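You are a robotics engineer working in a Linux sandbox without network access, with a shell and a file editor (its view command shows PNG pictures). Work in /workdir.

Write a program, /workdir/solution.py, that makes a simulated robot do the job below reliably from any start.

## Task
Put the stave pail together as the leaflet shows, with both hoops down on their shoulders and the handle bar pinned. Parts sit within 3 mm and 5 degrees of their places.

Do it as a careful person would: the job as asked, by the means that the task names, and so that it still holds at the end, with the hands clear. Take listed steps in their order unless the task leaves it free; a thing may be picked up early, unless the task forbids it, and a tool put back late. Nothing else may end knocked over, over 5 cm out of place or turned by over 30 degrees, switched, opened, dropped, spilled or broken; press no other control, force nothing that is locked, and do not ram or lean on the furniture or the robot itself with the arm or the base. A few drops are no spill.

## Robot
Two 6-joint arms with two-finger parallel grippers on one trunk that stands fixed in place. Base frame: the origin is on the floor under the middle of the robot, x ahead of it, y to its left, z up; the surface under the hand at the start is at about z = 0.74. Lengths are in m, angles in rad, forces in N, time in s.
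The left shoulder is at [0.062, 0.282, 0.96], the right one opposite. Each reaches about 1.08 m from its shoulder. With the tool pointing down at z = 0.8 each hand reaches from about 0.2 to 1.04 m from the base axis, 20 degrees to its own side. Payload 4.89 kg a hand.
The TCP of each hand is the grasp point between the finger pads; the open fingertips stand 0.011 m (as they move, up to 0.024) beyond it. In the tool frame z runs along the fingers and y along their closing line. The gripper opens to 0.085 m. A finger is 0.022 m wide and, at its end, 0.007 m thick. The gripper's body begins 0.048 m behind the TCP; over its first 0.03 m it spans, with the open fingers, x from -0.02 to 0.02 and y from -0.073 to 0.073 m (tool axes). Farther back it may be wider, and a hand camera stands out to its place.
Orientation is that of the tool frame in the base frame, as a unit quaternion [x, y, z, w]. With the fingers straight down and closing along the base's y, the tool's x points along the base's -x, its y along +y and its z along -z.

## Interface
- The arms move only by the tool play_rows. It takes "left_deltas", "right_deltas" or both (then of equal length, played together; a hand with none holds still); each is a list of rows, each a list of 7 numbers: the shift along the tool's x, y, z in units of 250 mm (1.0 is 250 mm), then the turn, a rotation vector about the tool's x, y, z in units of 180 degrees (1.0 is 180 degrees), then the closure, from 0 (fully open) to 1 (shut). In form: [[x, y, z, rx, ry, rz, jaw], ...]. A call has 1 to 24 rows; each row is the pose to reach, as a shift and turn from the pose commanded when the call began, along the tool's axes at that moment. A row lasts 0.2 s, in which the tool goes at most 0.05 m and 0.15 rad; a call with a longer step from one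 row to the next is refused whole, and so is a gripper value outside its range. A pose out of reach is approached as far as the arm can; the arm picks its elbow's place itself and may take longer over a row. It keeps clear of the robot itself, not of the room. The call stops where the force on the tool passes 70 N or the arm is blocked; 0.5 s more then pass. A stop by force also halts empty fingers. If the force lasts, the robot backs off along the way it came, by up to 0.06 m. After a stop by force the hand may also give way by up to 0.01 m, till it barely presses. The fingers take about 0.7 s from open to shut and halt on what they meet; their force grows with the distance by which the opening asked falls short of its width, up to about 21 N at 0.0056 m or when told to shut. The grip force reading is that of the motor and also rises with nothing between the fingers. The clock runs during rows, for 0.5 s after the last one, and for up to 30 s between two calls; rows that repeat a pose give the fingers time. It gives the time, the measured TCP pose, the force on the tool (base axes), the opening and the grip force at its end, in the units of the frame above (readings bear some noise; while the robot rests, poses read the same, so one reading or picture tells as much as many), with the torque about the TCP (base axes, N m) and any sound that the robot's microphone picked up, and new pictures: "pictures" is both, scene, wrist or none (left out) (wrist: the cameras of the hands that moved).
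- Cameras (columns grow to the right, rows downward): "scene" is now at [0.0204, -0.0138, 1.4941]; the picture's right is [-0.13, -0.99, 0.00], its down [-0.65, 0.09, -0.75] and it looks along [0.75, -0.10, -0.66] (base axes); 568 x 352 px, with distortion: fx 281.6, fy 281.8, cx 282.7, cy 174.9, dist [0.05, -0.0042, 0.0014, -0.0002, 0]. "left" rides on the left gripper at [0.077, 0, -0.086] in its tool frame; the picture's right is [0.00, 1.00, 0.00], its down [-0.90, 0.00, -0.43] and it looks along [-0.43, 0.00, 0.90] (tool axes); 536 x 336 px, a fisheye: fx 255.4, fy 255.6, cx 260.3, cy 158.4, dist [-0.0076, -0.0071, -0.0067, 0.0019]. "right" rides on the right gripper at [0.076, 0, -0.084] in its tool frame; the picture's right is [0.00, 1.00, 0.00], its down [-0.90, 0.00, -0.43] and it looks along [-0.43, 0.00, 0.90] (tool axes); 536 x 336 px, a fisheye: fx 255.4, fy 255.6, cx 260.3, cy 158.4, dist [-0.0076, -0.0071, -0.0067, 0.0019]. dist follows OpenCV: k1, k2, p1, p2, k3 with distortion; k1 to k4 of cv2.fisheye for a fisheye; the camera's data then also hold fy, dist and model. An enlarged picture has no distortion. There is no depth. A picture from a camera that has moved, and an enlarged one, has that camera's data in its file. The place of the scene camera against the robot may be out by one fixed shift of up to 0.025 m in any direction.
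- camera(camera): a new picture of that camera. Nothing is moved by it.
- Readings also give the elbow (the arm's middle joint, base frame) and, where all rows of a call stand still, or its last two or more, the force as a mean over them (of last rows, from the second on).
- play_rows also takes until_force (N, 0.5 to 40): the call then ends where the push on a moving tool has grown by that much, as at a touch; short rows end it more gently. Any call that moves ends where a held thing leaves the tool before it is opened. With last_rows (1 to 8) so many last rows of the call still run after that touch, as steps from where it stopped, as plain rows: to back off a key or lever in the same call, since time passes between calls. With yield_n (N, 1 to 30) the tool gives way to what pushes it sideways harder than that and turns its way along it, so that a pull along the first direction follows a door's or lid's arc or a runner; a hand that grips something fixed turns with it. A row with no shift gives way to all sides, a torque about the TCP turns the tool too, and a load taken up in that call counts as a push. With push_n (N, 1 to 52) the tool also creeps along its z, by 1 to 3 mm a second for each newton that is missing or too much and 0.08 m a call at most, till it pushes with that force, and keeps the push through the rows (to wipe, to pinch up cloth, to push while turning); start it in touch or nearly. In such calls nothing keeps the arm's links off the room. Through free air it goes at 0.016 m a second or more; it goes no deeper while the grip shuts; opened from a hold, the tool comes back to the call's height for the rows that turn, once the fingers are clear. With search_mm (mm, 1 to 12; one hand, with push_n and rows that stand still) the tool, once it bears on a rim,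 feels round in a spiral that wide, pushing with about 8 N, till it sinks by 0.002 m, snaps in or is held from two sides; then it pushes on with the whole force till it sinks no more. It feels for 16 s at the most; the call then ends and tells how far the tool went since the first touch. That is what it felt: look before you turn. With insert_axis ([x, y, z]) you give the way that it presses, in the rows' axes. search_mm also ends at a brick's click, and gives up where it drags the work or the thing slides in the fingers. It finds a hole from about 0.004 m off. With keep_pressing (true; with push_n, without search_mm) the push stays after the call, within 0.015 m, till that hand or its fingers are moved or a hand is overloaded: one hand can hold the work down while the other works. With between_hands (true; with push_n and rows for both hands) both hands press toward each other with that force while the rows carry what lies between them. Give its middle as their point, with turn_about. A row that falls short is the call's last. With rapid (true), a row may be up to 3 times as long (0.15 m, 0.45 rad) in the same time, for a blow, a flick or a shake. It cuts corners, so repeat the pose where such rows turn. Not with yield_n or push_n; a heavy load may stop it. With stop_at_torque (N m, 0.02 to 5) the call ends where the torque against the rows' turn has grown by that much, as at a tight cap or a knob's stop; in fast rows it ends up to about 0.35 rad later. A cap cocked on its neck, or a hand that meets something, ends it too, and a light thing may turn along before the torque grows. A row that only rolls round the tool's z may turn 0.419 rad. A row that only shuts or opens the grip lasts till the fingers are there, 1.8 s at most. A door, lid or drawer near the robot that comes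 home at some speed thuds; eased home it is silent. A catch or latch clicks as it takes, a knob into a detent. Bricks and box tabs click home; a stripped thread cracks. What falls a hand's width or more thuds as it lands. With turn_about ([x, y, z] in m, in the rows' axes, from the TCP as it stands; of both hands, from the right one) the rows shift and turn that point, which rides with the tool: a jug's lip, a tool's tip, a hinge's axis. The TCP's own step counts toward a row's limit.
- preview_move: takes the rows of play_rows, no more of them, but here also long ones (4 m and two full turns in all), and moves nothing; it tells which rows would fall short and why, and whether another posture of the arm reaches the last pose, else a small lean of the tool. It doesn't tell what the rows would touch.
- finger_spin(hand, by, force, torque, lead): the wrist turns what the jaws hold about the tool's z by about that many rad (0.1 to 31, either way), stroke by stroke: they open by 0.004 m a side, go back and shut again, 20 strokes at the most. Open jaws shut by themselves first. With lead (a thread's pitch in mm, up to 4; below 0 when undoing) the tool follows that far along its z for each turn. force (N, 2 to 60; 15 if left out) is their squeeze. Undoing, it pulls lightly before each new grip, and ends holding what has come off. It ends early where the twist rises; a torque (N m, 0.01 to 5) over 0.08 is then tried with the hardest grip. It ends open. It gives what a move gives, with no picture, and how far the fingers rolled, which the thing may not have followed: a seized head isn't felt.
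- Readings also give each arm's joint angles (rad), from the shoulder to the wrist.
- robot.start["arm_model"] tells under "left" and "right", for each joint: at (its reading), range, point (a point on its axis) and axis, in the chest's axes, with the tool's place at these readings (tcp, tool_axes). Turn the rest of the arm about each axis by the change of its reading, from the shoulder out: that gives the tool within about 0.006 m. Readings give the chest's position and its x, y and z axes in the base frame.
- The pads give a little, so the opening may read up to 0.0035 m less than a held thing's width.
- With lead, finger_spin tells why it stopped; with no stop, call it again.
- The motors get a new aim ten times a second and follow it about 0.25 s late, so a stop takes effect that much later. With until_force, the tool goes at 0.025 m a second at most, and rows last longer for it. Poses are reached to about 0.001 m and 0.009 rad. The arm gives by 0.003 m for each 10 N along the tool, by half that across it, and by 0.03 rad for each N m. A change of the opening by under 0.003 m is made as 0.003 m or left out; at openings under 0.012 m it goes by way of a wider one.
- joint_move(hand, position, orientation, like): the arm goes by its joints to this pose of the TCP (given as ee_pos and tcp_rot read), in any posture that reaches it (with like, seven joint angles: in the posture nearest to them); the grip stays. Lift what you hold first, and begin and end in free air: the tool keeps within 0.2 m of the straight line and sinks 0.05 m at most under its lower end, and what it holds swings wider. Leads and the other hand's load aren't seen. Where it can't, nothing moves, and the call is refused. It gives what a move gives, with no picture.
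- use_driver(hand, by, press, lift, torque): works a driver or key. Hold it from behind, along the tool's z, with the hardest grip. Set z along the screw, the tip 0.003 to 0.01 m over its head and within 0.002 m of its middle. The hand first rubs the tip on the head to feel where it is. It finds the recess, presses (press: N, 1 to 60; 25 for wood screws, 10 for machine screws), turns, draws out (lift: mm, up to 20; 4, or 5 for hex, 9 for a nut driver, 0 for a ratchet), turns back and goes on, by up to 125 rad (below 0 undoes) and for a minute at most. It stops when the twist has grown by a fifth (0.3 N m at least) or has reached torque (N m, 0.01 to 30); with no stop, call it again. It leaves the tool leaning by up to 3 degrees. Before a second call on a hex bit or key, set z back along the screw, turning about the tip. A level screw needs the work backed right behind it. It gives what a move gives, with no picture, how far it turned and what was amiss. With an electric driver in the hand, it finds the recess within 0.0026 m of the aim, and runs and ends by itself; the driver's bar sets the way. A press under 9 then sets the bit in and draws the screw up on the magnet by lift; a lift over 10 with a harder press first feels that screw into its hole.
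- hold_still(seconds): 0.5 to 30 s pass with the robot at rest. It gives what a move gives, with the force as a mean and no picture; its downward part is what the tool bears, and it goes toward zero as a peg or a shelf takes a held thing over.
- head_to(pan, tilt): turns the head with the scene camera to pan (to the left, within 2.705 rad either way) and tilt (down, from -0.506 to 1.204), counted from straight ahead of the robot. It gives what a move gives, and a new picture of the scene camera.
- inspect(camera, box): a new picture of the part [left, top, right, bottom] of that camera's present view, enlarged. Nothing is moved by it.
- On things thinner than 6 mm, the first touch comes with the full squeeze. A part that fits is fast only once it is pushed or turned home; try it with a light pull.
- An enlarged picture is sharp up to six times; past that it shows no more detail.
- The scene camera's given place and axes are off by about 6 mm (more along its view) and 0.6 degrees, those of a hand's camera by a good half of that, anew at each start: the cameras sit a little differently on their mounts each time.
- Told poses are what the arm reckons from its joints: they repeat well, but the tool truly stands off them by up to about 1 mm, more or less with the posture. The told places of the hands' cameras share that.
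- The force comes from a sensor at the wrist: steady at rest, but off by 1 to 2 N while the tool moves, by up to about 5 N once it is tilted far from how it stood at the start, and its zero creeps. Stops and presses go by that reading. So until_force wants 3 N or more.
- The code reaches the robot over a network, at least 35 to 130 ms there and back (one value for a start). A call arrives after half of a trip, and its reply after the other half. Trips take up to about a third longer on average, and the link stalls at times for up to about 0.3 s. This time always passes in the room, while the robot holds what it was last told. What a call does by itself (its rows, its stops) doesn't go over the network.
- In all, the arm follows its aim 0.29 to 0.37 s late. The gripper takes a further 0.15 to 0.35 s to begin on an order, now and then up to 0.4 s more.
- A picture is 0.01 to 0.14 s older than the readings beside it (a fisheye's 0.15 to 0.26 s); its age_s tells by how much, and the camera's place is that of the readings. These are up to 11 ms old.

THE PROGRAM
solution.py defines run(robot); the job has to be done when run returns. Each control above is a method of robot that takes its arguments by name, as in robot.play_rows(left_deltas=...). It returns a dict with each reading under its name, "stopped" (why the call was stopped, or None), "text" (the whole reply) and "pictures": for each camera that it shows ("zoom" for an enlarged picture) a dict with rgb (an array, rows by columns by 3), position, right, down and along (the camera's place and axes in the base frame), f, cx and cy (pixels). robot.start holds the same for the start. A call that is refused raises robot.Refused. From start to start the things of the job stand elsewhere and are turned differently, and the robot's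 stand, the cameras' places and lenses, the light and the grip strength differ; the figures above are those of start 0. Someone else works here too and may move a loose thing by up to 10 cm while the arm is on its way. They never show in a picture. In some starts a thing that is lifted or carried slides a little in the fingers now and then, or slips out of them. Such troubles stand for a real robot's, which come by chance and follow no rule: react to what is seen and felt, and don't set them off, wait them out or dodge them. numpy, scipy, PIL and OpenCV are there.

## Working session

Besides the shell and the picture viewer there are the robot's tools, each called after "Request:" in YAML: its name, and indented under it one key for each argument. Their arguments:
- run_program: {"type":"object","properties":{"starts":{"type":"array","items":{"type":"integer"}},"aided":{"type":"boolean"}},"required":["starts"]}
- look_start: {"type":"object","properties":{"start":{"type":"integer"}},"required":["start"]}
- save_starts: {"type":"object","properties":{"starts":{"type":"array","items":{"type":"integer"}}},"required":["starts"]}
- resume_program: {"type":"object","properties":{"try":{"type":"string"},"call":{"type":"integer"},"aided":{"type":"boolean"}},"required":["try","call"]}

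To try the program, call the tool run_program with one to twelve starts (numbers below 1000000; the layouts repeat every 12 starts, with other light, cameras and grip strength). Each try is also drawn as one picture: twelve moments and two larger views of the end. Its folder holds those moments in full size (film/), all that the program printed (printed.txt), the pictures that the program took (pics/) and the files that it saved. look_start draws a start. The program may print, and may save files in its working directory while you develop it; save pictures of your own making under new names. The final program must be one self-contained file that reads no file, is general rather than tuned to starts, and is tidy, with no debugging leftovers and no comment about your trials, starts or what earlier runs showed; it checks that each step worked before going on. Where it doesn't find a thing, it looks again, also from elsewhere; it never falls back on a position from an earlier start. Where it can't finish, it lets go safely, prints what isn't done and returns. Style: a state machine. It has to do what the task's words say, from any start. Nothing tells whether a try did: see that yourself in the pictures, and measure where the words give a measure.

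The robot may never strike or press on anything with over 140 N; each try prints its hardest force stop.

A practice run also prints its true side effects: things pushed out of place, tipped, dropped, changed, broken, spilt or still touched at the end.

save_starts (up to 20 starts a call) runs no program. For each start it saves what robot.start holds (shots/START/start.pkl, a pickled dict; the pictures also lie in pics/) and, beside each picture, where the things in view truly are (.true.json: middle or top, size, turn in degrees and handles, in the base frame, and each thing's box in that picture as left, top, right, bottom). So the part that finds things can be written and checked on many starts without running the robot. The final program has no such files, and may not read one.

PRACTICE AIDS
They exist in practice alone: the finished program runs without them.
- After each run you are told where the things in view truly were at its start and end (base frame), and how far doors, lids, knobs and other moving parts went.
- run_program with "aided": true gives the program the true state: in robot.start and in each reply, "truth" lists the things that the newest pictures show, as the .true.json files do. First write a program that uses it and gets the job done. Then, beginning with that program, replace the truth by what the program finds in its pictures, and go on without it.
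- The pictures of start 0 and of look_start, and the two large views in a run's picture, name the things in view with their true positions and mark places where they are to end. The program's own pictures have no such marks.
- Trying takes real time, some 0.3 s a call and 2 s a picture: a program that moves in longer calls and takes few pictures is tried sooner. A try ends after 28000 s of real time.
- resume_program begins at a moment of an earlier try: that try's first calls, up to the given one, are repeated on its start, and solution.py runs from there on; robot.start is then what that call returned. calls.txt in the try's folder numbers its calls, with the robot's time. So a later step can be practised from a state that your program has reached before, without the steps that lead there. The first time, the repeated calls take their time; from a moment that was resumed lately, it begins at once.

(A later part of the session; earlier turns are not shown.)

```bash
cd /workdir; cat src/g_find.py; cat dev/devrun.py
```

```text
from f_grasp import *  # dev

# ----------------------------------------------------- finding what is there

class Grid:
    """Square cells over a rectangle of the table, into which pictures are swept at a chosen height."""

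    def __init__(self, rectangle, step):
        self.low, self.step = rectangle[0], step
        blocks = np.ceil((rectangle[1] - rectangle[0]) / step / 8).astype(int)
        self.size = tuple(8 * blocks)
        self.coarse = self.points(8 * np.moveaxis(np.indices(blocks + 2), 0, -1) - 4.5, 0.0)

    def points(self, cells, z):
        xy = self.low + self.step * np.asarray(cells)
        return np.concatenate([xy, z + 0 * xy[..., :1]], -1)

    def cells(self, pts):
        return tuple(np.clip(np.round((pts[..., :2] - self.low) / self.step).astype(int), 0, np.subtract(self.size, 1)).T)

    def pixels(self, view, z):
        return cv2.resize(view.project(self.coarse + z * EZ).astype(np.float32), None, fx=8, fy=8)[8:-8, 8:-8]

    def sweep(self, view, image, z):
        return cv2.remap(image, self.pixels(view, z), None, cv2.INTER_LINEAR)


def find_table(views, z):
    """The rectangle of the green top, as its least and greatest x and y."""
    grid = Grid(np.array([[0.2, -1.0], [1.5, 1.0]]), 5 * MM)
    green = sum(grid.sweep(v, np.minimum(colours(v)[..., TABLE], unmasked(v)), z) / 255 for v in views)
    seen = sum(grid.sweep(v, unmasked(v), z) / 255 for v in views)
    top = cv2.morphologyEx((green > 0.3 * seen + 0.1).astype(np.uint8), cv2.MORPH_OPEN, np.ones((5, 5)))
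    labels, _ = ndimage.label(cv2.dilate(top, np.ones((9, 9))))
    cells = np.argwhere((labels == np.bincount(labels[top > 0], minlength=2).argmax()) & (top > 0))
    if len(cells) < 8000:
        raise Trouble("the table is not in sight")
    return grid.points(np.percentile(cells, [0.1, 99.9], axis=0), z)[:, :2]


@cached
def edge_image(view):
    """Per pixel, in 127ths: how clearly an edge runs there, as a vector at twice the angle of its normal."""
    channels = contrast(view).astype(np.float32) / 128
    gx, gy = cv2.Sobel(channels, -1, 1, 0), cv2.Sobel(channels, -1, 0, 1)
    xx, yy, xy = (gx * gx).sum(2), (gy * gy).sum(2), (gx * gy).sum(2)
    size = np.sqrt(xx + yy) + 1e-3
    clear = ramp(size, 0.7, 3) * ramp(size / cv2.dilate(size, np.ones((3, 3))), 0.55, 0.9)
    return (127 * cv2.merge([xx - yy, 2 * xy]) * (clear / size ** 2)[..., None]).astype(np.int8)


class Layer:
    """The level edges and a tint on which the views agree, within a range of heights."""

    def __init__(self, grid, views, heights, known, tint):
        self.grid = grid
        sums = np.zeros((len(heights),) + grid.size + (4,), np.float32)
        for view in views:
            free = cv2.erode(unmasked(view) * (1 - silhouette(view, known)), np.ones((5, 5))) / np.float32(255)
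            image = np.dstack([edge_image(view) / np.float32(127), tint(colours(view)) / np.float32(255), free])
            image[..., :3] *= free[..., None]
            along = np.gradient(grid.pixels(view, heights[0]), axis=0).view(np.complex64)
            back = np.conj(along / (np.abs(along) + 1e-9)) ** 2
            for total, z in zip(sums, heights):
                swept = grid.sweep(view, image, z)
                swept.view(np.complex64)[..., :1] *= back
                total += swept
        sums /= sums[..., 3:] + 2
        best = np.hypot(sums[..., 0], sums[..., 1]).argmax(0)
        self.edges = np.take_along_axis(sums, best[None, ..., None], 0)[0, ..., :2].copy()
        self.height = np.asarray(heights)[best]
        self.tint = sums[..., 2].max(0)

    def matches(self, outline, turns, count, tinted=False):
        """Where an outline, given as a closed line of points, lies on the edges: (merit, flat pose), best first."""
        step = self.grid.step
        reach = math.ceil(np.linalg.norm(outline, axis=1).max() / step) + 1
        ends = np.vstack([outline, outline[:1]]) @ [1, 1j] / step
        line = np.concatenate([np.linspace(a, b, math.ceil(2 * abs(b - a)), endpoint=False) for a, b in zip(ends, ends[1:])])
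        along = np.conj(np.gradient(line))
        edges = np.pad(self.edges, ((reach, reach), (reach, reach), (0, 0)))
        merit, angle = np.zeros(self.grid.size), np.zeros(self.grid.size)
        for turn in turns:
            spin = np.exp(1j * turn)
            cells = np.round((line * spin).view(float).reshape(-1, 2)).astype(int) + reach
            template = np.zeros((2 * reach + 1,) * 2 + (2,), np.float32)
            np.add.at(template, tuple(cells.T), (-(along / np.abs(along) / spin) ** 2 / len(line)).view(float).reshape(-1, 2))
            found = cv2.matchTemplate(edges, template, cv2.TM_CCORR)
            if tinted:
                inside = cv2.fillConvexPoly(np.zeros(template.shape[:2], np.float32), cv2.convexHull(cells[:, ::-1]), 1)
                found *= 0.15 + 0.85 * cv2.filter2D(self.tint, -1, inside / inside.sum())
            angle[found > merit] = turn
            merit = np.maximum(merit, found)
        peaks = np.argwhere((merit == ndimage.maximum_filter(merit, 11)) & (merit > 0.04))
        peaks = sorted(map(tuple, peaks), key=lambda cell: -merit[cell])[:count]
        return [(merit[cell], pose(self.grid.points(cell, 0.0), rot(angle[cell] * EZ))) for cell in peaks]

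    def level(self, flat, outline):
        """The height of the edges under an outline."""
        cells = self.grid.cells(apply(flat, layers(*[(outline * [t, 1], 0) for t in np.linspace(0.1, 0.9, 9)])))
        return np.average(self.height[cells], weights=(self.edges[cells] ** 2).sum(1) + 1e-6)


def rectangle(length, width):
    return np.array([[-1, -1], [1, -1], [1, 1], [-1, 1]]) * [length / 2, width / 2]


def pine(classes):
    return classes[..., PINE]


def paper(classes):
    return 255 - np.maximum(classes[..., WOOD], classes[..., TABLE])


def red(classes):
    return classes[..., RED]


def nearest_views(thing, views, count=10):
    showing = [v for v in views if sample(unmasked(v), v.project(thing.middle[None]))[0] > 250]
    return sorted(showing, key=lambda v: np.linalg.norm(v.pose[:3, 3] - thing.middle))[:count]


def core(thing):
    """Points well inside a thing that is all of one piece."""
    shape = thing.shape
    return apply(thing.T, shape.middle + 0.6 * (shape.sparse[::3] - shape.middle))


def share(thing, views, colour):
    """How much of a thing's core shows this class of colour."""
    pixels = [(v, v.project(core(thing))) for v in views]
    shown = [sample(colours(v), px)[sample(unmasked(v), px) > 250, colour] for v, px in pixels]
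    return np.concatenate(shown + [[0]]).mean() / 255


def clashes(thing, others):
    close = [o for o in others if np.linalg.norm(o.middle - thing.middle) < o.shape.radius + thing.shape.radius]
    return any((o.shape.depths(apply(inv(o.T), core(thing))).min(1) < 0).mean() > 0.15 for o in close)


def turned_over(thing):
    """The thing in the poses that look much like its own."""
    about_middle = lambda turn: thing.T @ pose(thing.shape.middle, rot(turn)) @ pose(-thing.shape.middle)
    if thing.kind in STAVE_LENGTH:
        return [thing.at(about_middle(math.pi * axis)) for axis in (EX, EY, EZ)]
    if thing.kind == "bottom":
        return [thing.at(about_middle(side * FACET / 3 * EZ)) for side in (1, -1)]
    return []


def centred(kind, middle, R):
    return Thing(kind, pose(middle - R @ SHAPES[kind].middle, R))


COUNTS = {"bottom": 1, "wide": 1, "narrow": 1, "short": 10, "long": 2, "bar": 1, "pin": 1,
          "rack": 2, "block": 1, "leaflet": 1}
SLENDER = ("short", "long", "bar", "pin")
FAINT, SEEN, SURE = 0.25, 0.4, 0.52


def freedom(world, thing):
    """How a thing may differ from its pose. One that rests on the table is put exactly there and can only slide."""
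    if thing.kind == "pin" and abs(thing.T[2, 2]) < 0.15:
        level = frame(thing.T[:3, 2] * [1, 1, 0], EZ)
    elif tilt_of(thing.T) < 0.015:
        level = rot(yaw_of(thing.T) * EZ)
    else:
        return FREE
    thing.T = centred(thing.kind, thing.middle, level).T
    height = thing.skin[:, 2].min() - world.table_z
    if abs(height) > 4 * MM:
        return UPRIGHT
    thing.T = shifted(thing.T, -height * EZ)
    return FLAT


def right_way_round(world, thing, views, others):
    guesses = [thing.at(thing.T)] + turned_over(thing)
    for guess in guesses:
        fit(guess, views, others, COARSE[1:], freedom(world, guess))
    sunk = lambda guess: max(0.0, world.table_z - 1.5 * MM - guess.skin[:, 2].min())
    return max(guesses, key=lambda guess: likeness(guess, views, others) - 15 * sunk(guess))


class Survey:
    """Brings the world up to date with a set of views. The things in `joined` can only move as one."""

    def __init__(self, world, views, joined=()):
        self.world, self.views, self.joined = world, views, joined
        self.grid = Grid(world.table + [[0.005, 0.05], [-0.04, -0.05]], 2.5 * MM)

    def update(self):
        for step in (self.drop_gone, self.find_furniture, self.calibrate, self.find_standing_staves, self.calibrate,
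                     self.find_rings, self.find_lying_staves, self.find_small_things, self.find_pin,
                     self.find_leaning_staves, self.calibrate, self.review, self.note_clutter):
            step()

    def unknowns(self):
        joined = [t for t in self.joined if t in self.world.things]
        loose = [Unknown([t], freedom(self.world, t)) for t in self.world.things if t not in joined]
        return loose + [Unknown(joined, FLAT)] if joined else loose

    def drop_gone(self):
        world = self.world
        self.calibrate()
        for thing in list(world.things):
            judge(thing, outlines(thing, nearest_views(thing, self.views), world.things))
        least = lambda t: SURE if t.kind in SLENDER and t not in self.joined else FAINT
        world.things = [t for t in world.things if t.score > least(t) or t.visible < 60]

    def missing(self, *kinds):
        return sum(COUNTS[kind] - len(self.world.of_kind(kind)) for kind in kinds)

    def layer(self, heights, known, tint):
        return Layer(self.grid, self.views, self.world.table_z + np.array(heights) * MM, known, tint)

    def standing(self, kind, flat, height=0.0):
        return Thing(kind, shifted(flat, (self.world.table_z + height) * EZ))

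    def best(self, guesses, spread=FREE, reaches=COARSE):
        """Fit each guess to the pictures and give the one that they bear out best."""
        views = nearest_views(guesses[0], self.views)
        for guess in guesses:
            fit(guess, views, self.world.things, reaches, spread)
        return max(guesses, key=lambda guess: guess.score)

    def right_way_round(self, thing):
        return right_way_round(self.world, thing, nearest_views(thing, self.views), self.world.things)

    def admit(self, finds, least=SEEN):
        for thing in sorted(finds, key=lambda t: -t.score - t.shape.radius * 3):
            if thing.score > least and self.missing(thing.kind) > 0 and not clashes(thing, self.world.things):
                self.world.things.append(thing)

    def find_furniture(self):
        layer = self.layer(range(5, 30, 5), self.world.things, paper)
        found = layer.matches(rectangle(0.04, LEAFLET[0]) + [0.02, 0], np.radians(range(-40, 41, 2)), 3 * self.missing("leaflet"), True)
        self.admit([self.best([self.standing("leaflet", T)], FLAT, (20, 15, 10, 6, 4, 3)) for _, T in found], FAINT)
        found = layer.matches(rectangle(*2 * RACK[:2]), np.radians(range(0, 180, 5)), 3 * self.missing("rack"))
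        self.admit([self.best([self.standing("rack", T)], FLAT) for _, T in found], FAINT)

    def find_rings(self):
        layer = self.layer(range(5, 30, 5), self.world.of_kind("bottom", *HOOPS, *STAVE_LENGTH), paper)
        kinds = [kind for kind in ("bottom", *HOOPS) if self.missing(kind)]
        rings = [self.best([self.standing(kind, T @ turned(a * EZ)) for a in (0, 0.17, 0.35)[:1 if kind in HOOPS else 3]], FLAT)
                 for _, T in layer.matches(polygon(0.08, 48), [0], len(kinds) + 1) for kind in kinds]
        for ring in sorted(rings, key=lambda t: -t.score):
            hollow = share(ring, nearest_views(ring, self.views), TABLE) > 0.15
            apart = all(gap(ring.T, other.T)[0] > 0.03 for other in self.world.of_kind("bottom", *HOOPS))
            if apart and hollow == (ring.kind in HOOPS) and ring.score > FAINT and self.missing(ring.kind):
                self.world.things.append(ring)

    def find_standing_staves(self):
        finds = []
        for kind, length in STAVE_LENGTH.items():
            layer = self.layer(length / MM + np.array([-2, 2.5, 7]), self.world.of_kind(*STAVE_LENGTH), pine)
            for _, T in layer.matches(rectangle(0.038, 0.009), np.radians(range(0, 180, 15)), 3 * self.missing(kind), True):
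                foot = np.clip(layer.level(T, rectangle(0.038, 0.009)) + 2 * MM - length - self.world.table_z, 0, FLOOR)
                guesses = [self.standing(kind, T @ turned(a * EZ) @ pose(-5 * MM * EY), foot) for a in (0, math.pi)]
                if share(guesses[0], self.views, WOOD) > 0.75:
                    finds.append(self.best(guesses, UPRIGHT))
        self.admit(finds)

    def find_lying_staves(self):
        layer = self.layer(range(5, 50, 5), self.world.of_kind("leaflet", *STAVE_LENGTH), pine)
        finds = []
        for kind, (width, rolls) in itertools.product(STAVE_LENGTH, ((0.039, (0,)), (0.029, (-45, 45)), (0.018, (-105, -75)))):
            outline = rectangle(STAVE_LENGTH[kind], width)
            for _, T in layer.matches(outline, np.radians(range(0, 180, 4)), 2 * self.missing(kind), True):
                middle = T[:3, 3] + layer.level(T, outline) * EZ
                guesses = [centred(kind, middle, T[:3, :3] @ frame(EX, EY) @ rot(roll * EZ)) for roll in np.radians(rolls)]
                if share(guesses[0], nearest_views(guesses[0], self.views), WOOD) > 0.75:
                    finds.append(self.best(guesses))
        finds = [self.right_way_round(t) for t in finds if t.score > 0.3 and share(t, nearest_views(t, self.views), PINE) > 0.55]
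        self.admit(finds, SURE)

    def find_small_things(self):
        layer = self.layer(range(5, 30, 5), self.world.things, red)
        h, head = BAR_SIDE / 2, 15 * MM
        side = np.array([[-BAR_END, head], [BAR_NECK, head], [BAR_NECK, h], [BAR_END, h]])
        found = layer.matches(np.vstack([side, side[::-1] * [1, -1]]), np.radians(range(0, 360, 4)), 3 * self.missing("bar"))
        self.admit([self.best([self.standing("bar", T @ turned(a * EZ), h) for a in (0, math.pi)]) for _, T in found])
        found = layer.matches(rectangle(2 * BLOCK[0], 2 * BLOCK[0]), np.radians(range(0, 90, 10)), 3 * self.missing("block"))
        self.admit([self.best([self.standing("block", T)], FLAT) for _, T in found])

    def find_pin(self):
        layer = self.layer(range(5, 55, 8), self.world.of_kind("leaflet"), red)
        redness = cv2.blur(layer.tint, (5, 5))
        spot = self.grid.points(np.unravel_index(redness.argmax(), redness.shape), self.world.table_z)
        head = (PIN_SHAFT + PIN_HEAD / 2) * EZ
        lying = [frame(heading(a), EZ) for a in np.arange(12) * math.pi / 6]
        guesses = [Thing("pin", pose(spot + PIN_HEAD_R * EZ - R @ head, R)) for R in lying] + [Thing("pin", pose(spot))]
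        self.admit([self.best(guesses, (0.01, 0.01, 0.004, 0.1, 0.1, 0.4))])

    def leftovers(self):
        """Clouds of points that no view sees through and that the known things don't account for."""
        world, leaflets = self.world, self.world.of_kind("leaflet")
        grid, heights = Grid(world.table + [[0.01], [-0.02]], 5 * MM), world.table_z + np.arange(7, 200, 5) * MM
        votes = np.zeros((len(heights),) + grid.size + (3,), np.float32)
        for view in self.views:
            seen = unmasked(view)
            ground = view.on_plane(np.dstack(np.indices(seen.shape)[::-1]), world.table_z)[..., :2]
            over_table = np.all((ground > world.table[0] + 0.01) & (ground < world.table[1] - 0.01), -1)
            solid = colours(view)[..., [WOOD, RED]].max(2)
            odd = np.where(silhouette(view, leaflets), colours(view)[..., PINE], solid * over_table)
            odd *= 1 - cv2.dilate(silhouette(view, [t for t in world.things if t not in leaflets]), np.ones((5, 5)))
            image = np.minimum(np.dstack([255 - cv2.dilate(solid, np.ones((3, 3))), odd, seen]), seen[..., None])
            for total, z in zip(votes, heights):
                total += grid.sweep(view, image, z)
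        clear, odd, seen = np.moveaxis(votes, -1, 0)
        solid = (clear < 0.08 * seen) & (odd > 0.2 * seen + 255)
        cells = np.argwhere(solid)
        points = grid.points(cells[:, 1:], heights[cells[:, :1]])
        for leaflet in leaflets:
            solid[tuple(cells.T)] = leaflet.shape.depths(apply(inv(leaflet.T), points))[:, 0] > 6 * MM
        labels = ndimage.label(solid)[0][tuple(cells.T)]
        clouds = [points[labels == k] for k, size in enumerate(np.bincount(labels)) if k and size > 50]
        return [cloud for cloud in clouds if cloud[:, 2].min() < world.table_z + 0.05]

    def find_leaning_staves(self):
        finds = []
        for cloud in self.leftovers() if self.missing(*STAVE_LENGTH) else []:
            centre = cloud.mean(0)
            along, across, _ = np.linalg.svd(cloud - centre, full_matrices=False)[2]
            along *= math.copysign(1, along[2])
            low, high = np.percentile((cloud - centre) @ along, [1, 99])
            for kind, length in STAVE_LENGTH.items():
                if self.missing(kind) and high - low > 0.05:
                    guesses = [centred(kind, centre + t * along, frame(along, across) @ rot(roll * EZ))
                               for t in (low + length / 2, (low + high) / 2, high - length / 2) for roll in (0, 0.8, 1.6, 2.4)]
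                    finds.append(self.right_way_round(self.best(guesses, reaches=(14, 10) + COARSE)))
        self.admit(finds, SURE)

    def calibrate(self):
        """Fit all things and the cameras' mounts together."""
        adjust(self.unknowns(), self.views, reaches=(6, 4, 3, 2, 1.5, 1.5), camera="mount")

    def review(self):
        """Settle which way round each thing is, now that all that hides it is known."""
        things = self.world.things
        adjust(self.unknowns(), self.views, (), FINE, "jitter")
        for k, thing in enumerate(things):
            if thing not in self.joined:
                others = things[:k] + things[k + 1:]
                thing.T = right_way_round(self.world, thing, nearest_views(thing, self.views, 14), others).T
                freedom(self.world, thing)

    def note_clutter(self):
        points = np.vstack(self.leftovers() + [np.zeros((0, 3))])
        for leaflet in self.world.of_kind("leaflet"):
            points = points[leaflet.shape.depths(apply(inv(leaflet.T), points))[:, 0] > 0.035]
        self.world.clutter = thinned(points, 8 * MM)


def place_camera(world, views, reaches, offsets=((0, 0, 0),)):
    """Find a camera's mount from the known things, setting out from each of the offsets."""
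    mount, tries = views[0].mount, []
    start = mount.T
    for offset in offsets:
        mount.T = shifted(start, offset)
        scores = adjust([Unknown(world.things, FIXED)], views, reaches=reaches, camera="mount")
        tries.append((np.mean(scores), mount.T))
    mount.T = max(tries, key=lambda pair: pair[0])[1]
"""Dev harness: logs, checkpoints for resume_program, oracle survey."""
import os
for _k in('OMP_NUM_THREADS','OPENBLAS_NUM_THREADS'): os.environ[_k]='1'
import sys, os, time, pickle, traceback, glob, importlib
sys.path.insert(0,'/workdir/src'); sys.path.insert(0,'/workdir/dev')
import h_job, d_fit, e_motion
from h_job import *
np.set_printoptions(precision=4,suppress=True,linewidth=200)
LOG=None; T0=time.process_time()
def log(*a):
    global LOG
    if LOG is None: LOG=open('log.txt','a')
    print(*a,file=LOG,flush=True)
class Proxy:
    def __init__(s,robot,n=0): s.r=robot; s.n=n; s.start=robot.start; s.Refused=robot.Refused; s.clock=0; s.truth=None; s.last=None
    def __getattr__(s,name):
        if name.startswith('__'): raise AttributeError(name)
        f=getattr(s.r,name)
        def call(**k):
            s.n+=1; r=f(**k); s.clock=r.get('clock',s.clock)
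            if r.get('truth'): s.truth=r['truth']
            if 'clock' in r: s.last=r
            if r.get('stopped'):
                h='left' if 'left_deltas' in k else 'right'
                log('   stop',s.n,r['stopped'][:150].replace('the force on the tool changed by as much as was asked','touch')[:90],h[0],np.round(r[h+'_force'],1),np.round(r[h+'_ee_pos'],4))
            if name=='play_rows':
                h='left' if 'left_deltas' in k else 'right'; rows=k[h+'_deltas']
                if len(rows)==2 and rows[0][6]==1 and abs(rows[0][0])+abs(rows[0][2])<1e-9: log('   closed',s.n,round(r[h+'_gripper_width']*1000,1),np.round(r[h+'_force'],1))
            snd=[l for l in r['text'].split('\n') if 'sound' in l or 'heard' in l or 'microphone' in l]
            if snd: log('   SOUND',s.n,snd)
            return r
        return call
def slim(v):
    import copy
    w=copy.copy(v); w.cache={k:x for k,x in v.cache.items() if k=='gain'}; return w
View.__getstate__=lambda s:{**s.__dict__,'cache':{k:x for k,x in s.cache.items() if k=='gain'}}
def _thing_state(s): return {**s.__dict__,'shape':None if s.kind in SHAPES else s.shape}
def _thing_set(s,d): s.__dict__.update(d); s.shape=s.shape or SHAPES[s.kind]
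Thing.__getstate__=_thing_state; Thing.__setstate__=_thing_set
Rig.__getstate__=lambda s:{**s.__dict__,'robot':None}
def mm(d): return (np.asarray(d)*1000).round(1)
def install(job):
    """log every adjust with pictures"""
    orig=d_fit.adjust
    def adj(unknowns,views,others=(),*a,**k):
        if not job.verbose: return orig(unknowns,views,others,*a,**k)
        n=job.rig.robot.n
        pickle.dump((unknowns,views,list(others),a,k),open(f'adj_{n:04d}.pkl','wb'))
        r=orig(unknowns,views,others,*a,**k)
        log(f'   adj {n}',len(views),'views',' | '.join(f'{u.things[0].kind} {mm(twist(u.start,u.pivot))} s={u.things[0].score:.2f} v={u.things[0].visible:.0f}' for u in unknowns[:3]))
        return r
    h_job.adjust=adj
    upd=Survey.update
    def update(s):
        pickle.dump((s.world,s.views,s.joined),open(f'survey_{job.rig.robot.n:04d}.pkl','wb')); upd(s)
    Survey.update=update
def compare(job):
    tr=job.rig.robot.truth
    if not tr: return
    K={'pail bottom':'bottom','short stave':'short','long stave':'long','wide hoop':'wide','narrow hoop':'narrow','handle bar':'bar'}; out=[]
    for t in tr:
        if t['name'] not in K: continue
        c=job.world.of_kind(K[t['name']]); e=min([np.linalg.norm(x.middle-t['centre']) for x in c]+[9])
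        if e>0.003: out.append((K[t['name']],t['centre'],t['tilt'],round(e*1000)))
    if out: log('   OFF',out)
class DevJob(Job):
    verbose=True; most=4
    def retry(s,reason):
        log(f'!! retry [{s.rig.robot.n}] {reason}', s.arm.load and mm(twist(s.pail.place(s.slot)@s.way[0 if 'shifted' in reason else -1],s.arm.load.T))); return Job.retry(s,reason)
    def is_down(s):
        r=Job.is_down(s); log('   down',r,mm(twist(s.pail.place(s.slot),s.arm.load.T))); return r
    def step(s,state):
        r=s.rig.robot
        pickle.dump((s,state.__name__),open(f'ck_{r.n:04d}.pkl','wb'))
        extra=''; n=state.__name__
        if n=='pick': p=s.plan; extra=f'{p.arm.side} {p.thing.kind} {p.thing.middle.round(3)} final={p.grasp.final} cost={p.cost:.1f} along={p.grasp.T[:3,2].round(2)} closing={p.grasp.T[:3,1].round(2)} z={p.grasp.T[2,3]*1000:.0f} open={p.opening*1000:.0f} park={bool(s.after_parking)}'
        if n.startswith(('set_','straighten')): extra=f'slot {s.slot}'
        log(f'[{r.n}] t={r.clock:.0f} cpu={time.process_time()-T0:.0f} {n} {extra}')
        try: nxt=state()
        except Trouble as t:
            log(f'!! TROUBLE [{r.n}] {n}: {t}',[round(a.width*1000,1) for a in s.rig.arms]); compare(s); nxt=s.setback(state,t); s.ntr=getattr(s,'ntr',0)+1
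            if s.ntr>=s.most: log('GIVE UP'); return None
        if n=='survey': log('   found',{k:[round(float(t.score),2) for t in s.world.of_kind(k)] for k in COUNTS},len(s.world.clutter),s.pail and list(s.pail.parts),mm(twist(np.eye(4),s.rig.mounts['scene'].T))); compare(s)
        if n=='inspect': log('   stray',{k:round(float(s.pail.stray(k))*1000,1) for k in s.pail.parts},'min score',min([(round(float(v.score),2),round(v.visible),str(k)) for k,v in s.pail.parts.items() if v.visible>30]+[(1,)]),{k:round(float(v.score),2) for k,v in s.pail.parts.items() if k not in s.pail.staves}); compare(s)
        if r.truth and n=='inspect' and len(s.pail.parts)>12: log('   truth',[(t['name'][:4],t['centre'],t['tilt']) for t in r.truth if t['name'] in('long stave','pail bottom','handle bar','wide hoop','narrow hoop') and np.linalg.norm(np.array(t['centre'][:2])-s.pail.bottom.middle[:2])<0.09])
        return nxt
def resume(robot,run,call,cls=DevJob):
    job,name=pickle.load(open(f'/workdir/runs/{run}/ck_{call:04d}.pkl','rb'))
    job.__class__=cls; job.rig.robot=Proxy(robot,call)
    return job,getattr(job,name)
def drive(job,state,until=None):
    install(job)
    try:
        while state and not (until and until(job,state)): state=job.step(state)
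    except Exception: log(traceback.format_exc()); print(traceback.format_exc()[-300:]); return
    log('END',job.rig.robot.clock)
def fresh(robot,until=None):
    job=DevJob(Proxy(robot)); drive(job,job.survey,until)
```

```bash
cd /workdir; sed -n 1,200p src/c_shapes.py
```

```text
from b_camera import *  # dev

# ------------------------------------------------------- shapes of the parts

MM = 0.001
FACETS = 12
FACET = 2 * math.pi / FACETS
APOTHEM = 64.0 * MM                                  # pail's axis to a seated stave's inner face
STAVE_RADII = np.array([80.0, 77.3, 74.5]) * MM      # outer face: foot, middle and top section
SHOULDERS = np.array([42.0, 88.0]) * MM
STAVE_LENGTH = {"short": 120 * MM, "long": 178 * MM}
EYE_Z, EYE = 157 * MM, 15.2 * MM                     # the square hole of a long stave
RIM_FOOT, FLOOR, PLATE_EDGE, PLATE_TOP, RIM_TOP = np.array([4.0, 14.0, 24.0, 26.3, 27.9]) * MM
PLATE_FLAT, PLATE, RIM = np.array([61.9, 63.7, 82.6]) * MM
HOOPS = {"wide": [80.1 * MM, 24 * MM], "narrow": [77.7 * MM, 15 * MM]}     # outer radius, height
HOOP_WALL = 1.3 * MM
BAR_SIDE, BAR_END, BAR_NECK, BAR_HOLE = np.array([14.0, 97.3, -82.2, 81.2]) * MM
PIN_SHAFT, PIN_HEAD, PIN_R, PIN_HEAD_R = np.array([27.0, 26.0, 2.9, 6.8]) * MM
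RACK = np.array([92.6, 59.2, 9, 19.5, 52.75, 27.75, 3.5]) * MM
BLOCK = np.array([20.2, 22.0]) * MM
LEAFLET = np.array([420, 148.5, 261, 200]) * MM


class Shape:
    """A solid made of convex pieces: edge samples for fitting, planes for hiding, points for clearance."""

    def __init__(self, pieces, step=4 * MM, edges=True):
        self.pieces = [np.asarray(p, float) for p in pieces]
        hulls = [ConvexHull(p) for p in self.pieces]
        planes = [np.unique(np.round(h.equations, 6), axis=0) for h in hulls]
        most = max(len(p) for p in planes)
        self.planes = np.array([np.vstack([p] + [p[:1]] * (most - len(p))) for p in planes])
        corners = np.vstack(self.pieces)
        self.low, self.high = corners.min(0), corners.max(0)
        self.middle = (self.low + self.high) / 2
        self.radius = np.linalg.norm(corners - self.middle, axis=1).max()
        self.edges = np.zeros((0, 13))
        skin = []
        for i, hull in enumerate(hulls):
            skin.append(hull_skin(hull, step))
            if edges:
                rows = hull_edges(hull, step)
                buried = np.delete(self.depths(rows[:, :3]), i, 1) < 0.2 * MM
                self.edges = np.vstack([self.edges, rows[~buried.any(1)]])
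        skin = np.vstack(skin)
        self.skin = thinned(skin, 0.7 * step)
        self.sparse = thinned(skin, 7 * MM)

    def depths(self, pts):
        """For each point and piece, how far outside it the point lies (negative inside)."""
        flat = self.planes.reshape(-1, 4)
        return (pts @ flat[:, :3].T + flat[:, 3]).reshape(len(pts), *self.planes.shape[:2]).max(2)

    def hides(self, eye, pts, grow):
        """Whether the solid, grown by `grow`, lies between the eye and each point."""
        flat = self.planes.reshape(-1, 4)
        start = flat[:, :3] @ eye + flat[:, 3] - grow
        rate = (pts - eye) @ flat[:, :3].T
        t = -start / np.where(np.abs(rate) < 1e-9, 1e-9, rate)
        size = (len(pts),) + self.planes.shape[:2]
        enter = np.where(rate < 0, t, 0.0).reshape(size).max(2)
        leave = np.where(rate >= 0, t, 1.0).reshape(size).min(2)
        return (enter < np.minimum(leave, 1.0)).any(1)

    def add_line(self, a, b, n1, n2, crease=0.0, step=4 * MM):
        self.edges = np.vstack([self.edges, edge_rows(np.array(a, float), np.array(b, float), n1, n2, crease, step)])

    def add_circle(self, centre, radius, up, out, crease=0.0, count=72):
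        """An edge round z whose faces look along z by `up` and away from the axis by `out`."""
        a = (np.arange(count) + 0.5) * 2 * math.pi / count
        r = np.column_stack([np.cos(a), np.sin(a), 0 * a])
        rows = np.column_stack([centre + radius * r, np.cross(EZ, r), 0 * r + up * EZ, out * r, 0 * a + crease])
        self.edges = np.vstack([self.edges, rows])


def thinned(pts, step):
    return pts[np.unique(np.round(pts / step), axis=0, return_index=True)[1]]


def edge_rows(a, b, n1, n2, crease, step):
    """Samples along an edge: point, direction, both faces' normals, weight where it is no outline."""
    count = max(1, round(np.linalg.norm(b - a) / step))
    t = (np.arange(count)[:, None] + 0.5) / count
    return np.hstack([a + t * (b - a), np.tile(np.r_[unit(b - a), n1, n2, crease], (count, 1))])


def hull_edges(hull, step):
    rows = []
    for i, (corners, others) in enumerate(zip(hull.simplices, hull.neighbors)):
        for k, j in enumerate(others):
            n1, n2 = hull.equations[i, :3], hull.equations[j, :3]
            a, b = hull.points[np.delete(corners, k)]
            if j > i and n1 @ n2 < 0.9998 and np.linalg.norm(a - b) > 0.6 * step:
                rows.append(edge_rows(a, b, n1, n2, 0.0, step))
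    return np.vstack(rows + [np.zeros((0, 13))])


def hull_skin(hull, step):
    pts = [hull.points]
    for a, b, c in hull.points[hull.simplices]:
        n = int(max(np.linalg.norm(b - a), np.linalg.norm(c - a), np.linalg.norm(c - b)) / (0.7 * step)) + 1
        u, v = np.nonzero(np.add.outer(np.arange(n + 1), np.arange(n + 1)) <= n)
        pts.append(a + np.outer(u / n, b - a) + np.outer(v / n, c - a))
    return np.vstack(pts)


def cuboid(x, y, z):
    return np.array([[a, b, c] for a in x for b in y for c in z], float)


def bevelled(corners, bevel):
    inward = bevel * np.sign(corners.mean(0) - corners)
    return np.vstack([corners + inward * (1 - axis) for axis in np.eye(3)])


def layers(*rings):
    """Corners of a convex piece from (outline in x and y, z) pairs."""
    return np.vstack([np.column_stack([ring, np.full(len(ring), z)]) for ring, z in rings])


def polygon(radius, count, turn=0.0):
    a = turn + np.arange(count) * 2 * math.pi / count
    return radius * np.column_stack([np.cos(a), np.sin(a)])


def ring_pieces(outer, inner, z0, z1, count=18):
    o, i = polygon(outer, count), polygon(inner, count)
    quads = [np.array([o[k - 1], o[k], i[k], i[k - 1]]) for k in range(count)]
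    return [layers((q, z0), (q, z1)) for q in quads]


def stave_outline(radius, inset=0.0, seam=0.2 * MM):
    half = FACET / 2
    side = seam + inset
    a = np.linspace(-1, 1, 5) * (half - side / radius)
    arc = np.column_stack([np.sin(a), np.cos(a)]) * (radius - inset) - [0, APOTHEM]
    x = (APOTHEM + inset / 2) * math.tan(half) - side
    return np.vstack([arc, [[x, inset / 2], [-x, inset / 2]]])


def stave_shape(kind):
    """x across, y from the inner face outward, z from the foot up."""
    top = STAVE_LENGTH[kind]
    foot, waist, neck = (stave_outline(r) for r in STAVE_RADII)
    shape = Shape([layers((stave_outline(STAVE_RADII[0], 1.6 * MM), 0), (foot, 2 * MM), (foot, SHOULDERS[0])),
                   layers((waist, SHOULDERS[0]), (waist, SHOULDERS[1])),
                   layers((neck, SHOULDERS[1]), (neck, top - 4.5 * MM), (stave_outline(STAVE_RADII[2], 2 * MM), top))])
    e = shape.edges
    step = (np.abs(e[:, 2, None] - SHOULDERS).min(1) < 0.1 * MM) & (e[:, 1] > 8 * MM)
    e[step, 12] = 1.0
    if kind == "long":
        h = EYE / 2
        for y, n in ((0.0, -EY), (STAVE_RADII[2] - APOTHEM - 0.3 * MM, EY)):
            for s in (-1, 1):
                shape.add_line((s * h, y, EYE_Z - h), (s * h, y, EYE_Z + h), n, n, 1.0, 3 * MM)
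                shape.add_line((-h, y, EYE_Z + s * h), (h, y, EYE_Z + s * h), n, n, 1.0, 3 * MM)
    return shape


def bottom_shape():
    corner = 1 / math.cos(FACET / 2)
    plate, top = polygon(PLATE * corner, FACETS, FACET / 2), polygon(PLATE_FLAT * corner, FACETS, FACET / 2)
    disc = polygon(RIM - MM, 18)
    core = layers((plate, FLOOR), (plate, PLATE_EDGE), (top, PLATE_TOP))
    shape = Shape([core, layers((0.9 * disc, 0), (disc, RIM_FOOT), (disc, FLOOR))]
                  + ring_pieces(RIM, RIM - HOOP_WALL, RIM_FOOT, RIM_TOP), edges=False)
    rows = hull_edges(ConvexHull(core), 5 * MM)
    rows = rows[np.abs(rows[:, 5]) < 0.1]
    rows[:, 12] = 0.5
    shape.edges = rows
    shape.add_circle(RIM_TOP * EZ, RIM, 1, 1, count=96)
    shape.add_circle(RIM_FOOT * EZ, RIM, -1, 1, count=96)
    return shape


def hoop_shape(kind):
    radius, height = HOOPS[kind]
    shape = Shape(ring_pieces(radius, radius - HOOP_WALL, 0, height), edges=False)
    for z, up in ((height, 1), (0, -1)):
        shape.add_circle(z * EZ, radius, up, 1)
        shape.add_circle(z * EZ, radius - HOOP_WALL, up, -1)
    return shape


def bar_shape():
    """x from the head to the tip, z along the pin's hole."""
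    h = BAR_SIDE / 2
    shaft = np.vstack([cuboid((BAR_NECK, BAR_END - 4.5 * MM), (-h, h), (-h, h)),
                       cuboid((BAR_END,), (-4.2 * MM, 4.2 * MM), (-4.2 * MM, 4.2 * MM))])
    shape = Shape([bevelled(cuboid((-BAR_END, BAR_NECK), (-15 * MM, 15 * MM), (-h, h)), 1.5 * MM), shaft])
    for up in (-1, 1):
        shape.add_circle(np.array([BAR_HOLE, 0, up * h]), 3.6 * MM, up, 0, 1.0, 24)
    tip = shape.edges[shape.edges[:, 0] > BAR_END - 4.5 * MM]
    shape.edges = np.vstack([shape.edges, tip, tip])
    return shape


def pin_shape():
    """z from the tip to the head."""
    disc = lambda r: polygon(r, 16)
```

View /workdir/runs/030_start25/film.png

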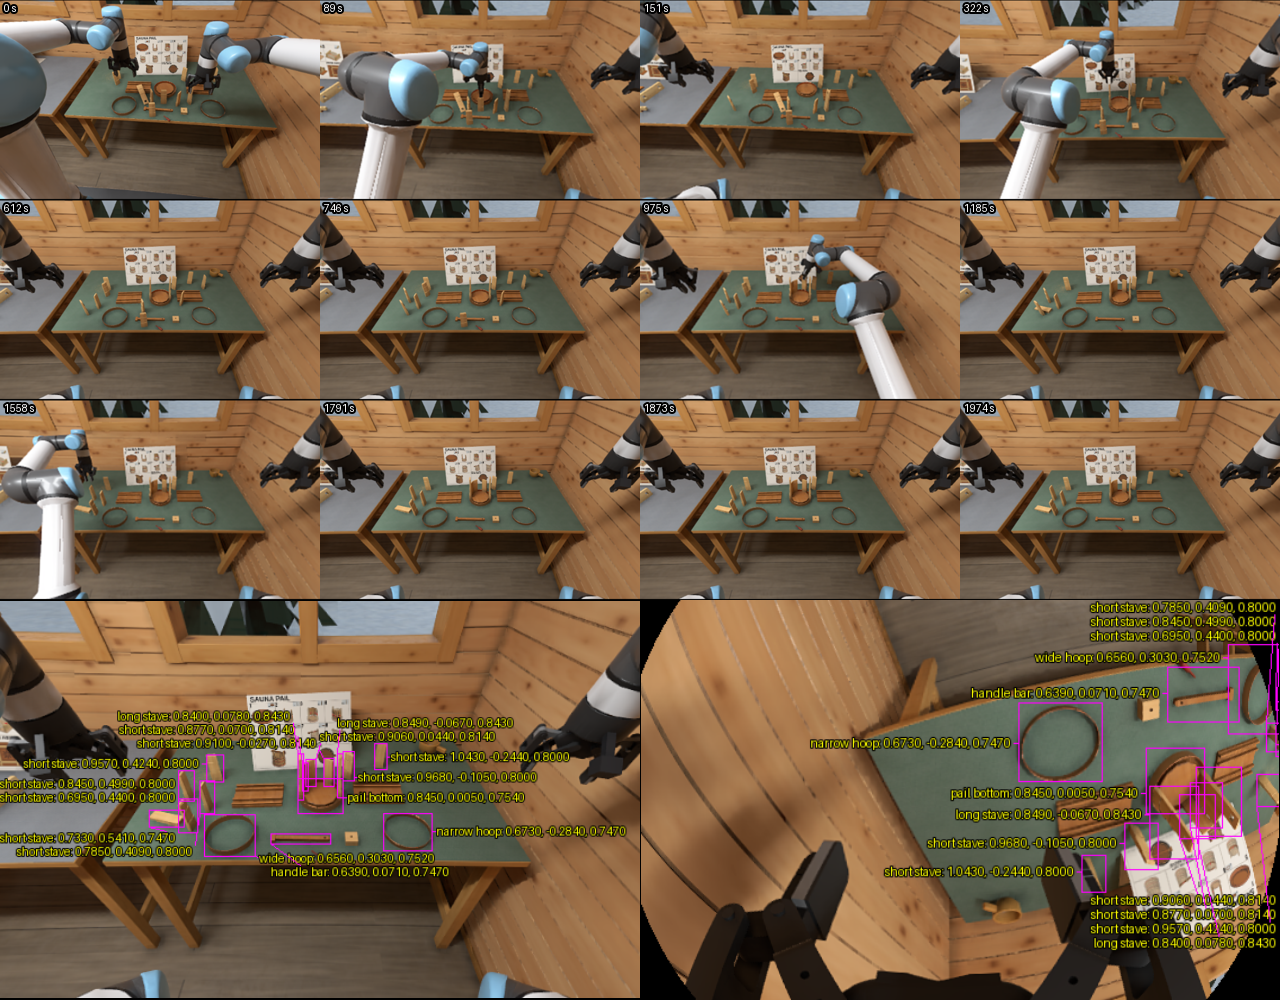

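```bash
cd /workdir; grep -v "adj\|closed" runs/030_start25/log.txt | cut -c1-230 | head -90
```

```text
[0] t=0 cpu=0 survey 
   found {'bottom': [0.73], 'wide': [0.82], 'narrow': [0.58], 'short': [0.82, 0.73, 0.78, 0.77, 0.45, 0.89, 0.67, 0.86, 0.8, 0.44], 'long': [0.89, 0.92], 'bar': [0.0], 'pin': [0.0], 'rack': [0.72, 0.67], 'block': [0.0], 'leaflet':
   OFF [('short', [1.043, -0.244, 0.8], 0, 120)]
[39] t=82 cpu=34 clear_site 
[39] t=82 cpu=34 pick left short [0.704 0.041 0.8  ] final=True cost=0.0 along=[ 0.  0. -1.] closing=[-0. -1. -0.] z=117 open=30 park=True
[51] t=96 cpu=36 park 
   stop 56 stopped in row 7 (left hand): touch; the commanded pose now lies on the row's line, as far l [-0.3 -0.4  0.1] [0.6943 0.501  0.8577]
[60] t=111 cpu=37 clear_site 
[60] t=111 cpu=38 draw_bottom 
!! TROUBLE [65] draw_bottom: the pail is not where it should be [11.1, 85.1]
   OFF [('bottom', [0.893, 0.016, 0.754], 0, 62), ('short', [1.043, -0.244, 0.8], 0, 120)]
[65] t=120 cpu=39 recover 
[65] t=120 cpu=39 survey 
   found {'bottom': [0.73], 'wide': [0.0], 'narrow': [0.0], 'short': [0.85, 0.0, 0.69, 0.77, 0.49, 0.0, 0.68, 0.79, 0.81, 0.24], 'long': [0.86, 0.93], 'bar': [0.0], 'pin': [0.0], 'rack': [0.66, 0.61], 'block': [0.0], 'leaflet': [0
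   OFF [('short', [1.043, -0.244, 0.8], 0, 120)]
[102] t=198 cpu=67 clear_site 
[102] t=198 cpu=70 draw_bottom 
[113] t=221 cpu=71 inspect 
   stray {} min score (1,) {}
   OFF [('short', [1.043, -0.244, 0.8], 0, 120)]
[116] t=221 cpu=71 choose 
[116] t=221 cpu=71 pick right long [ 0.718 -0.133  0.829] final=True cost=1.7 along=[ 0.  0. -1.] closing=[-0. -1. -0.] z=165 open=30 park=False
[128] t=237 cpu=72 carry 
[133] t=242 cpu=73 set_stave slot 6
   stop 134 stopped in row 6 (right hand): touch; the commanded pose now lies on the row's line, as fa r [0.1 1.  1.7] [ 0.8454 -0.0662  0.9334]
   down False [ 0.6  0.9 16.1  4.3 -0.8 -0.1]
!! retry [137] the stave is not down in the groove [ 0.6  0.9 16.1  4.3 -0.8 -0.1]
[138] t=246 cpu=73 carry 
[143] t=249 cpu=74 set_stave slot 6
   stop 144 stopped in row 9 (right hand): touch; the commanded pose now lies on the row's line, as fa r [0.3 1.2 1.5] [ 0.8446 -0.0647  0.9193]
   down True [ 0.4 -0.5  1.1  4.1  5.6 -9.9]
[149] t=255 cpu=74 inspect 
   stray {6: 0.5} min score (0.85, 332, '6') {}
   OFF [('short', [1.043, -0.244, 0.8], 0, 120)]
[152] t=255 cpu=75 choose 
[152] t=255 cpu=75 pick right long [0.764 0.195 0.762] final=False cost=6.0 along=[-0. -1.  0.] closing=[-1. -0. -0.] z=100 open=58 park=False
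[164] t=269 cpu=76 hand_over 
[178] t=292 cpu=78 carry 
!! retry [182] the long stave has shifted in the hand [-2.1  0.5 31.5 -0.  35.4 -3.2]
[182] t=298 cpu=79 carry 
[187] t=301 cpu=79 set_stave slot 0
   down True [-0.7  0.6 -1.5  6.4  4.4  2.7]
[193] t=307 cpu=80 inspect 
   stray {6: 0.3, 0: 0.5} min score (0.74, 340, '0') {}
   OFF [('short', [1.043, -0.244, 0.8], 0, 120)]
[196] t=307 cpu=80 choose 
[196] t=307 cpu=93 pick left short [ 0.695 -0.056  0.8  ] final=True cost=1.6 along=[ 0.  0. -1.] closing=[0. 1. 0.] z=117 open=30 park=False
[208] t=332 cpu=94 carry 
[214] t=342 cpu=95 set_stave slot 11
   down False [  1.1   2.2  -5.7  19.5 -10.5 -23.1]
!! retry [218] the stave is not down in the groove [  1.1   2.2  -5.7  19.5 -10.5 -23.1]
[219] t=350 cpu=96 carry 
!! retry [223] the short stave has shifted in the hand [ -2.2  23.1  29.8 -16.6  10.3  22.3]
[223] t=351 cpu=97 carry 
[228] t=354 cpu=97 set_stave slot 11
   down False [  1.5   2.4  -5.6  28.8 -14.6 -15.6]
!! retry [232] the stave is not down in the groove [  1.5   2.4  -5.6  28.8 -14.6 -15.6]
[233] t=362 cpu=98 carry 
!! TROUBLE [233] carry: the short stave can't be fitted as it is held [10.4, 50.3]
   OFF [('short', [1.043, -0.244, 0.8], 0, 120), ('short', [0.888, 0.092, 0.841], 1, 4)]
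[233] t=362 cpu=98 recover 
[236] t=362 cpu=98 park 
[242] t=375 cpu=100 survey 
   found {'bottom': [0.58], 'wide': [0.84], 'narrow': [0.68], 'short': [0.76, 0.55, 0.78, 0.67, 0.77, 0.65, 0.62, 0.81, 0.76, 0.35], 'long': [0.88, 0.81], 'bar': [0.0], 'pin': [0.0], 'rack': [0.7, 0.65], 'block': [0.0], 'leaflet':
   OFF [('short', [1.043, -0.244, 0.8], 0, 120)]
[279] t=449 cpu=126 clear_site 
[279] t=449 cpu=131 choose 
[279] t=449 cpu=142 pick left short [0.755 0.441 0.8  ] final=True cost=1.6 along=[ 0.  0. -1.] closing=[0. 1. 0.] z=117 open=30 park=False
[290] t=477 cpu=143 carry 
[296] t=490 cpu=144 set_stave slot 11
   down False [  1.2   2.   -5.2  21.1 -14.4 -30.6]
!! retry [300] the stave is not down in the groove [  1.2   2.   -5.2  21.1 -14.4 -30.6]
[301] t=498 cpu=145 carry 
!! retry [305] the short stave has shifted in the hand [ -0.7  23.4  28.8 -19.5   6.6  29.4]
[305] t=499 cpu=146 carry 
[310] t=502 cpu=146 set_stave slot 11
   down False [ -0.1   1.6  -5.3  18.4  -3.5 -28.1]
!! retry [314] the stave is not down in the groove [ -0.1   1.6  -5.3  18.4  -3.5 -28.1]
[315] t=510 cpu=147 carry 
!! retry [319] the short stave has shifted in the hand [ -1.   22.4  29.4 -20.8   7.2  24.7]
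[319] t=511 cpu=147 carry 
[324] t=514 cpu=148 set_stave slot 11
   down False [  0.6   2.    3.2  28.9  -7.  -15. ]
!! retry [328] the stave is not down in the groove [  0.6   2.    3.2  28.9  -7.  -15. ]
[329] t=521 cpu=149 carry 
!! retry [333] the short stave has shifted in the hand [ -0.7  22.   20.9 -31.3   8.3  11.9]
!! TROUBLE [333] carry: the short stave has shifted in the hand [10.4, 85.1]
   OFF [('short', [1.043, -0.244, 0.8], 0, 120)]
[333] t=522 cpu=149 recover 
[336] t=522 cpu=149 park 
```

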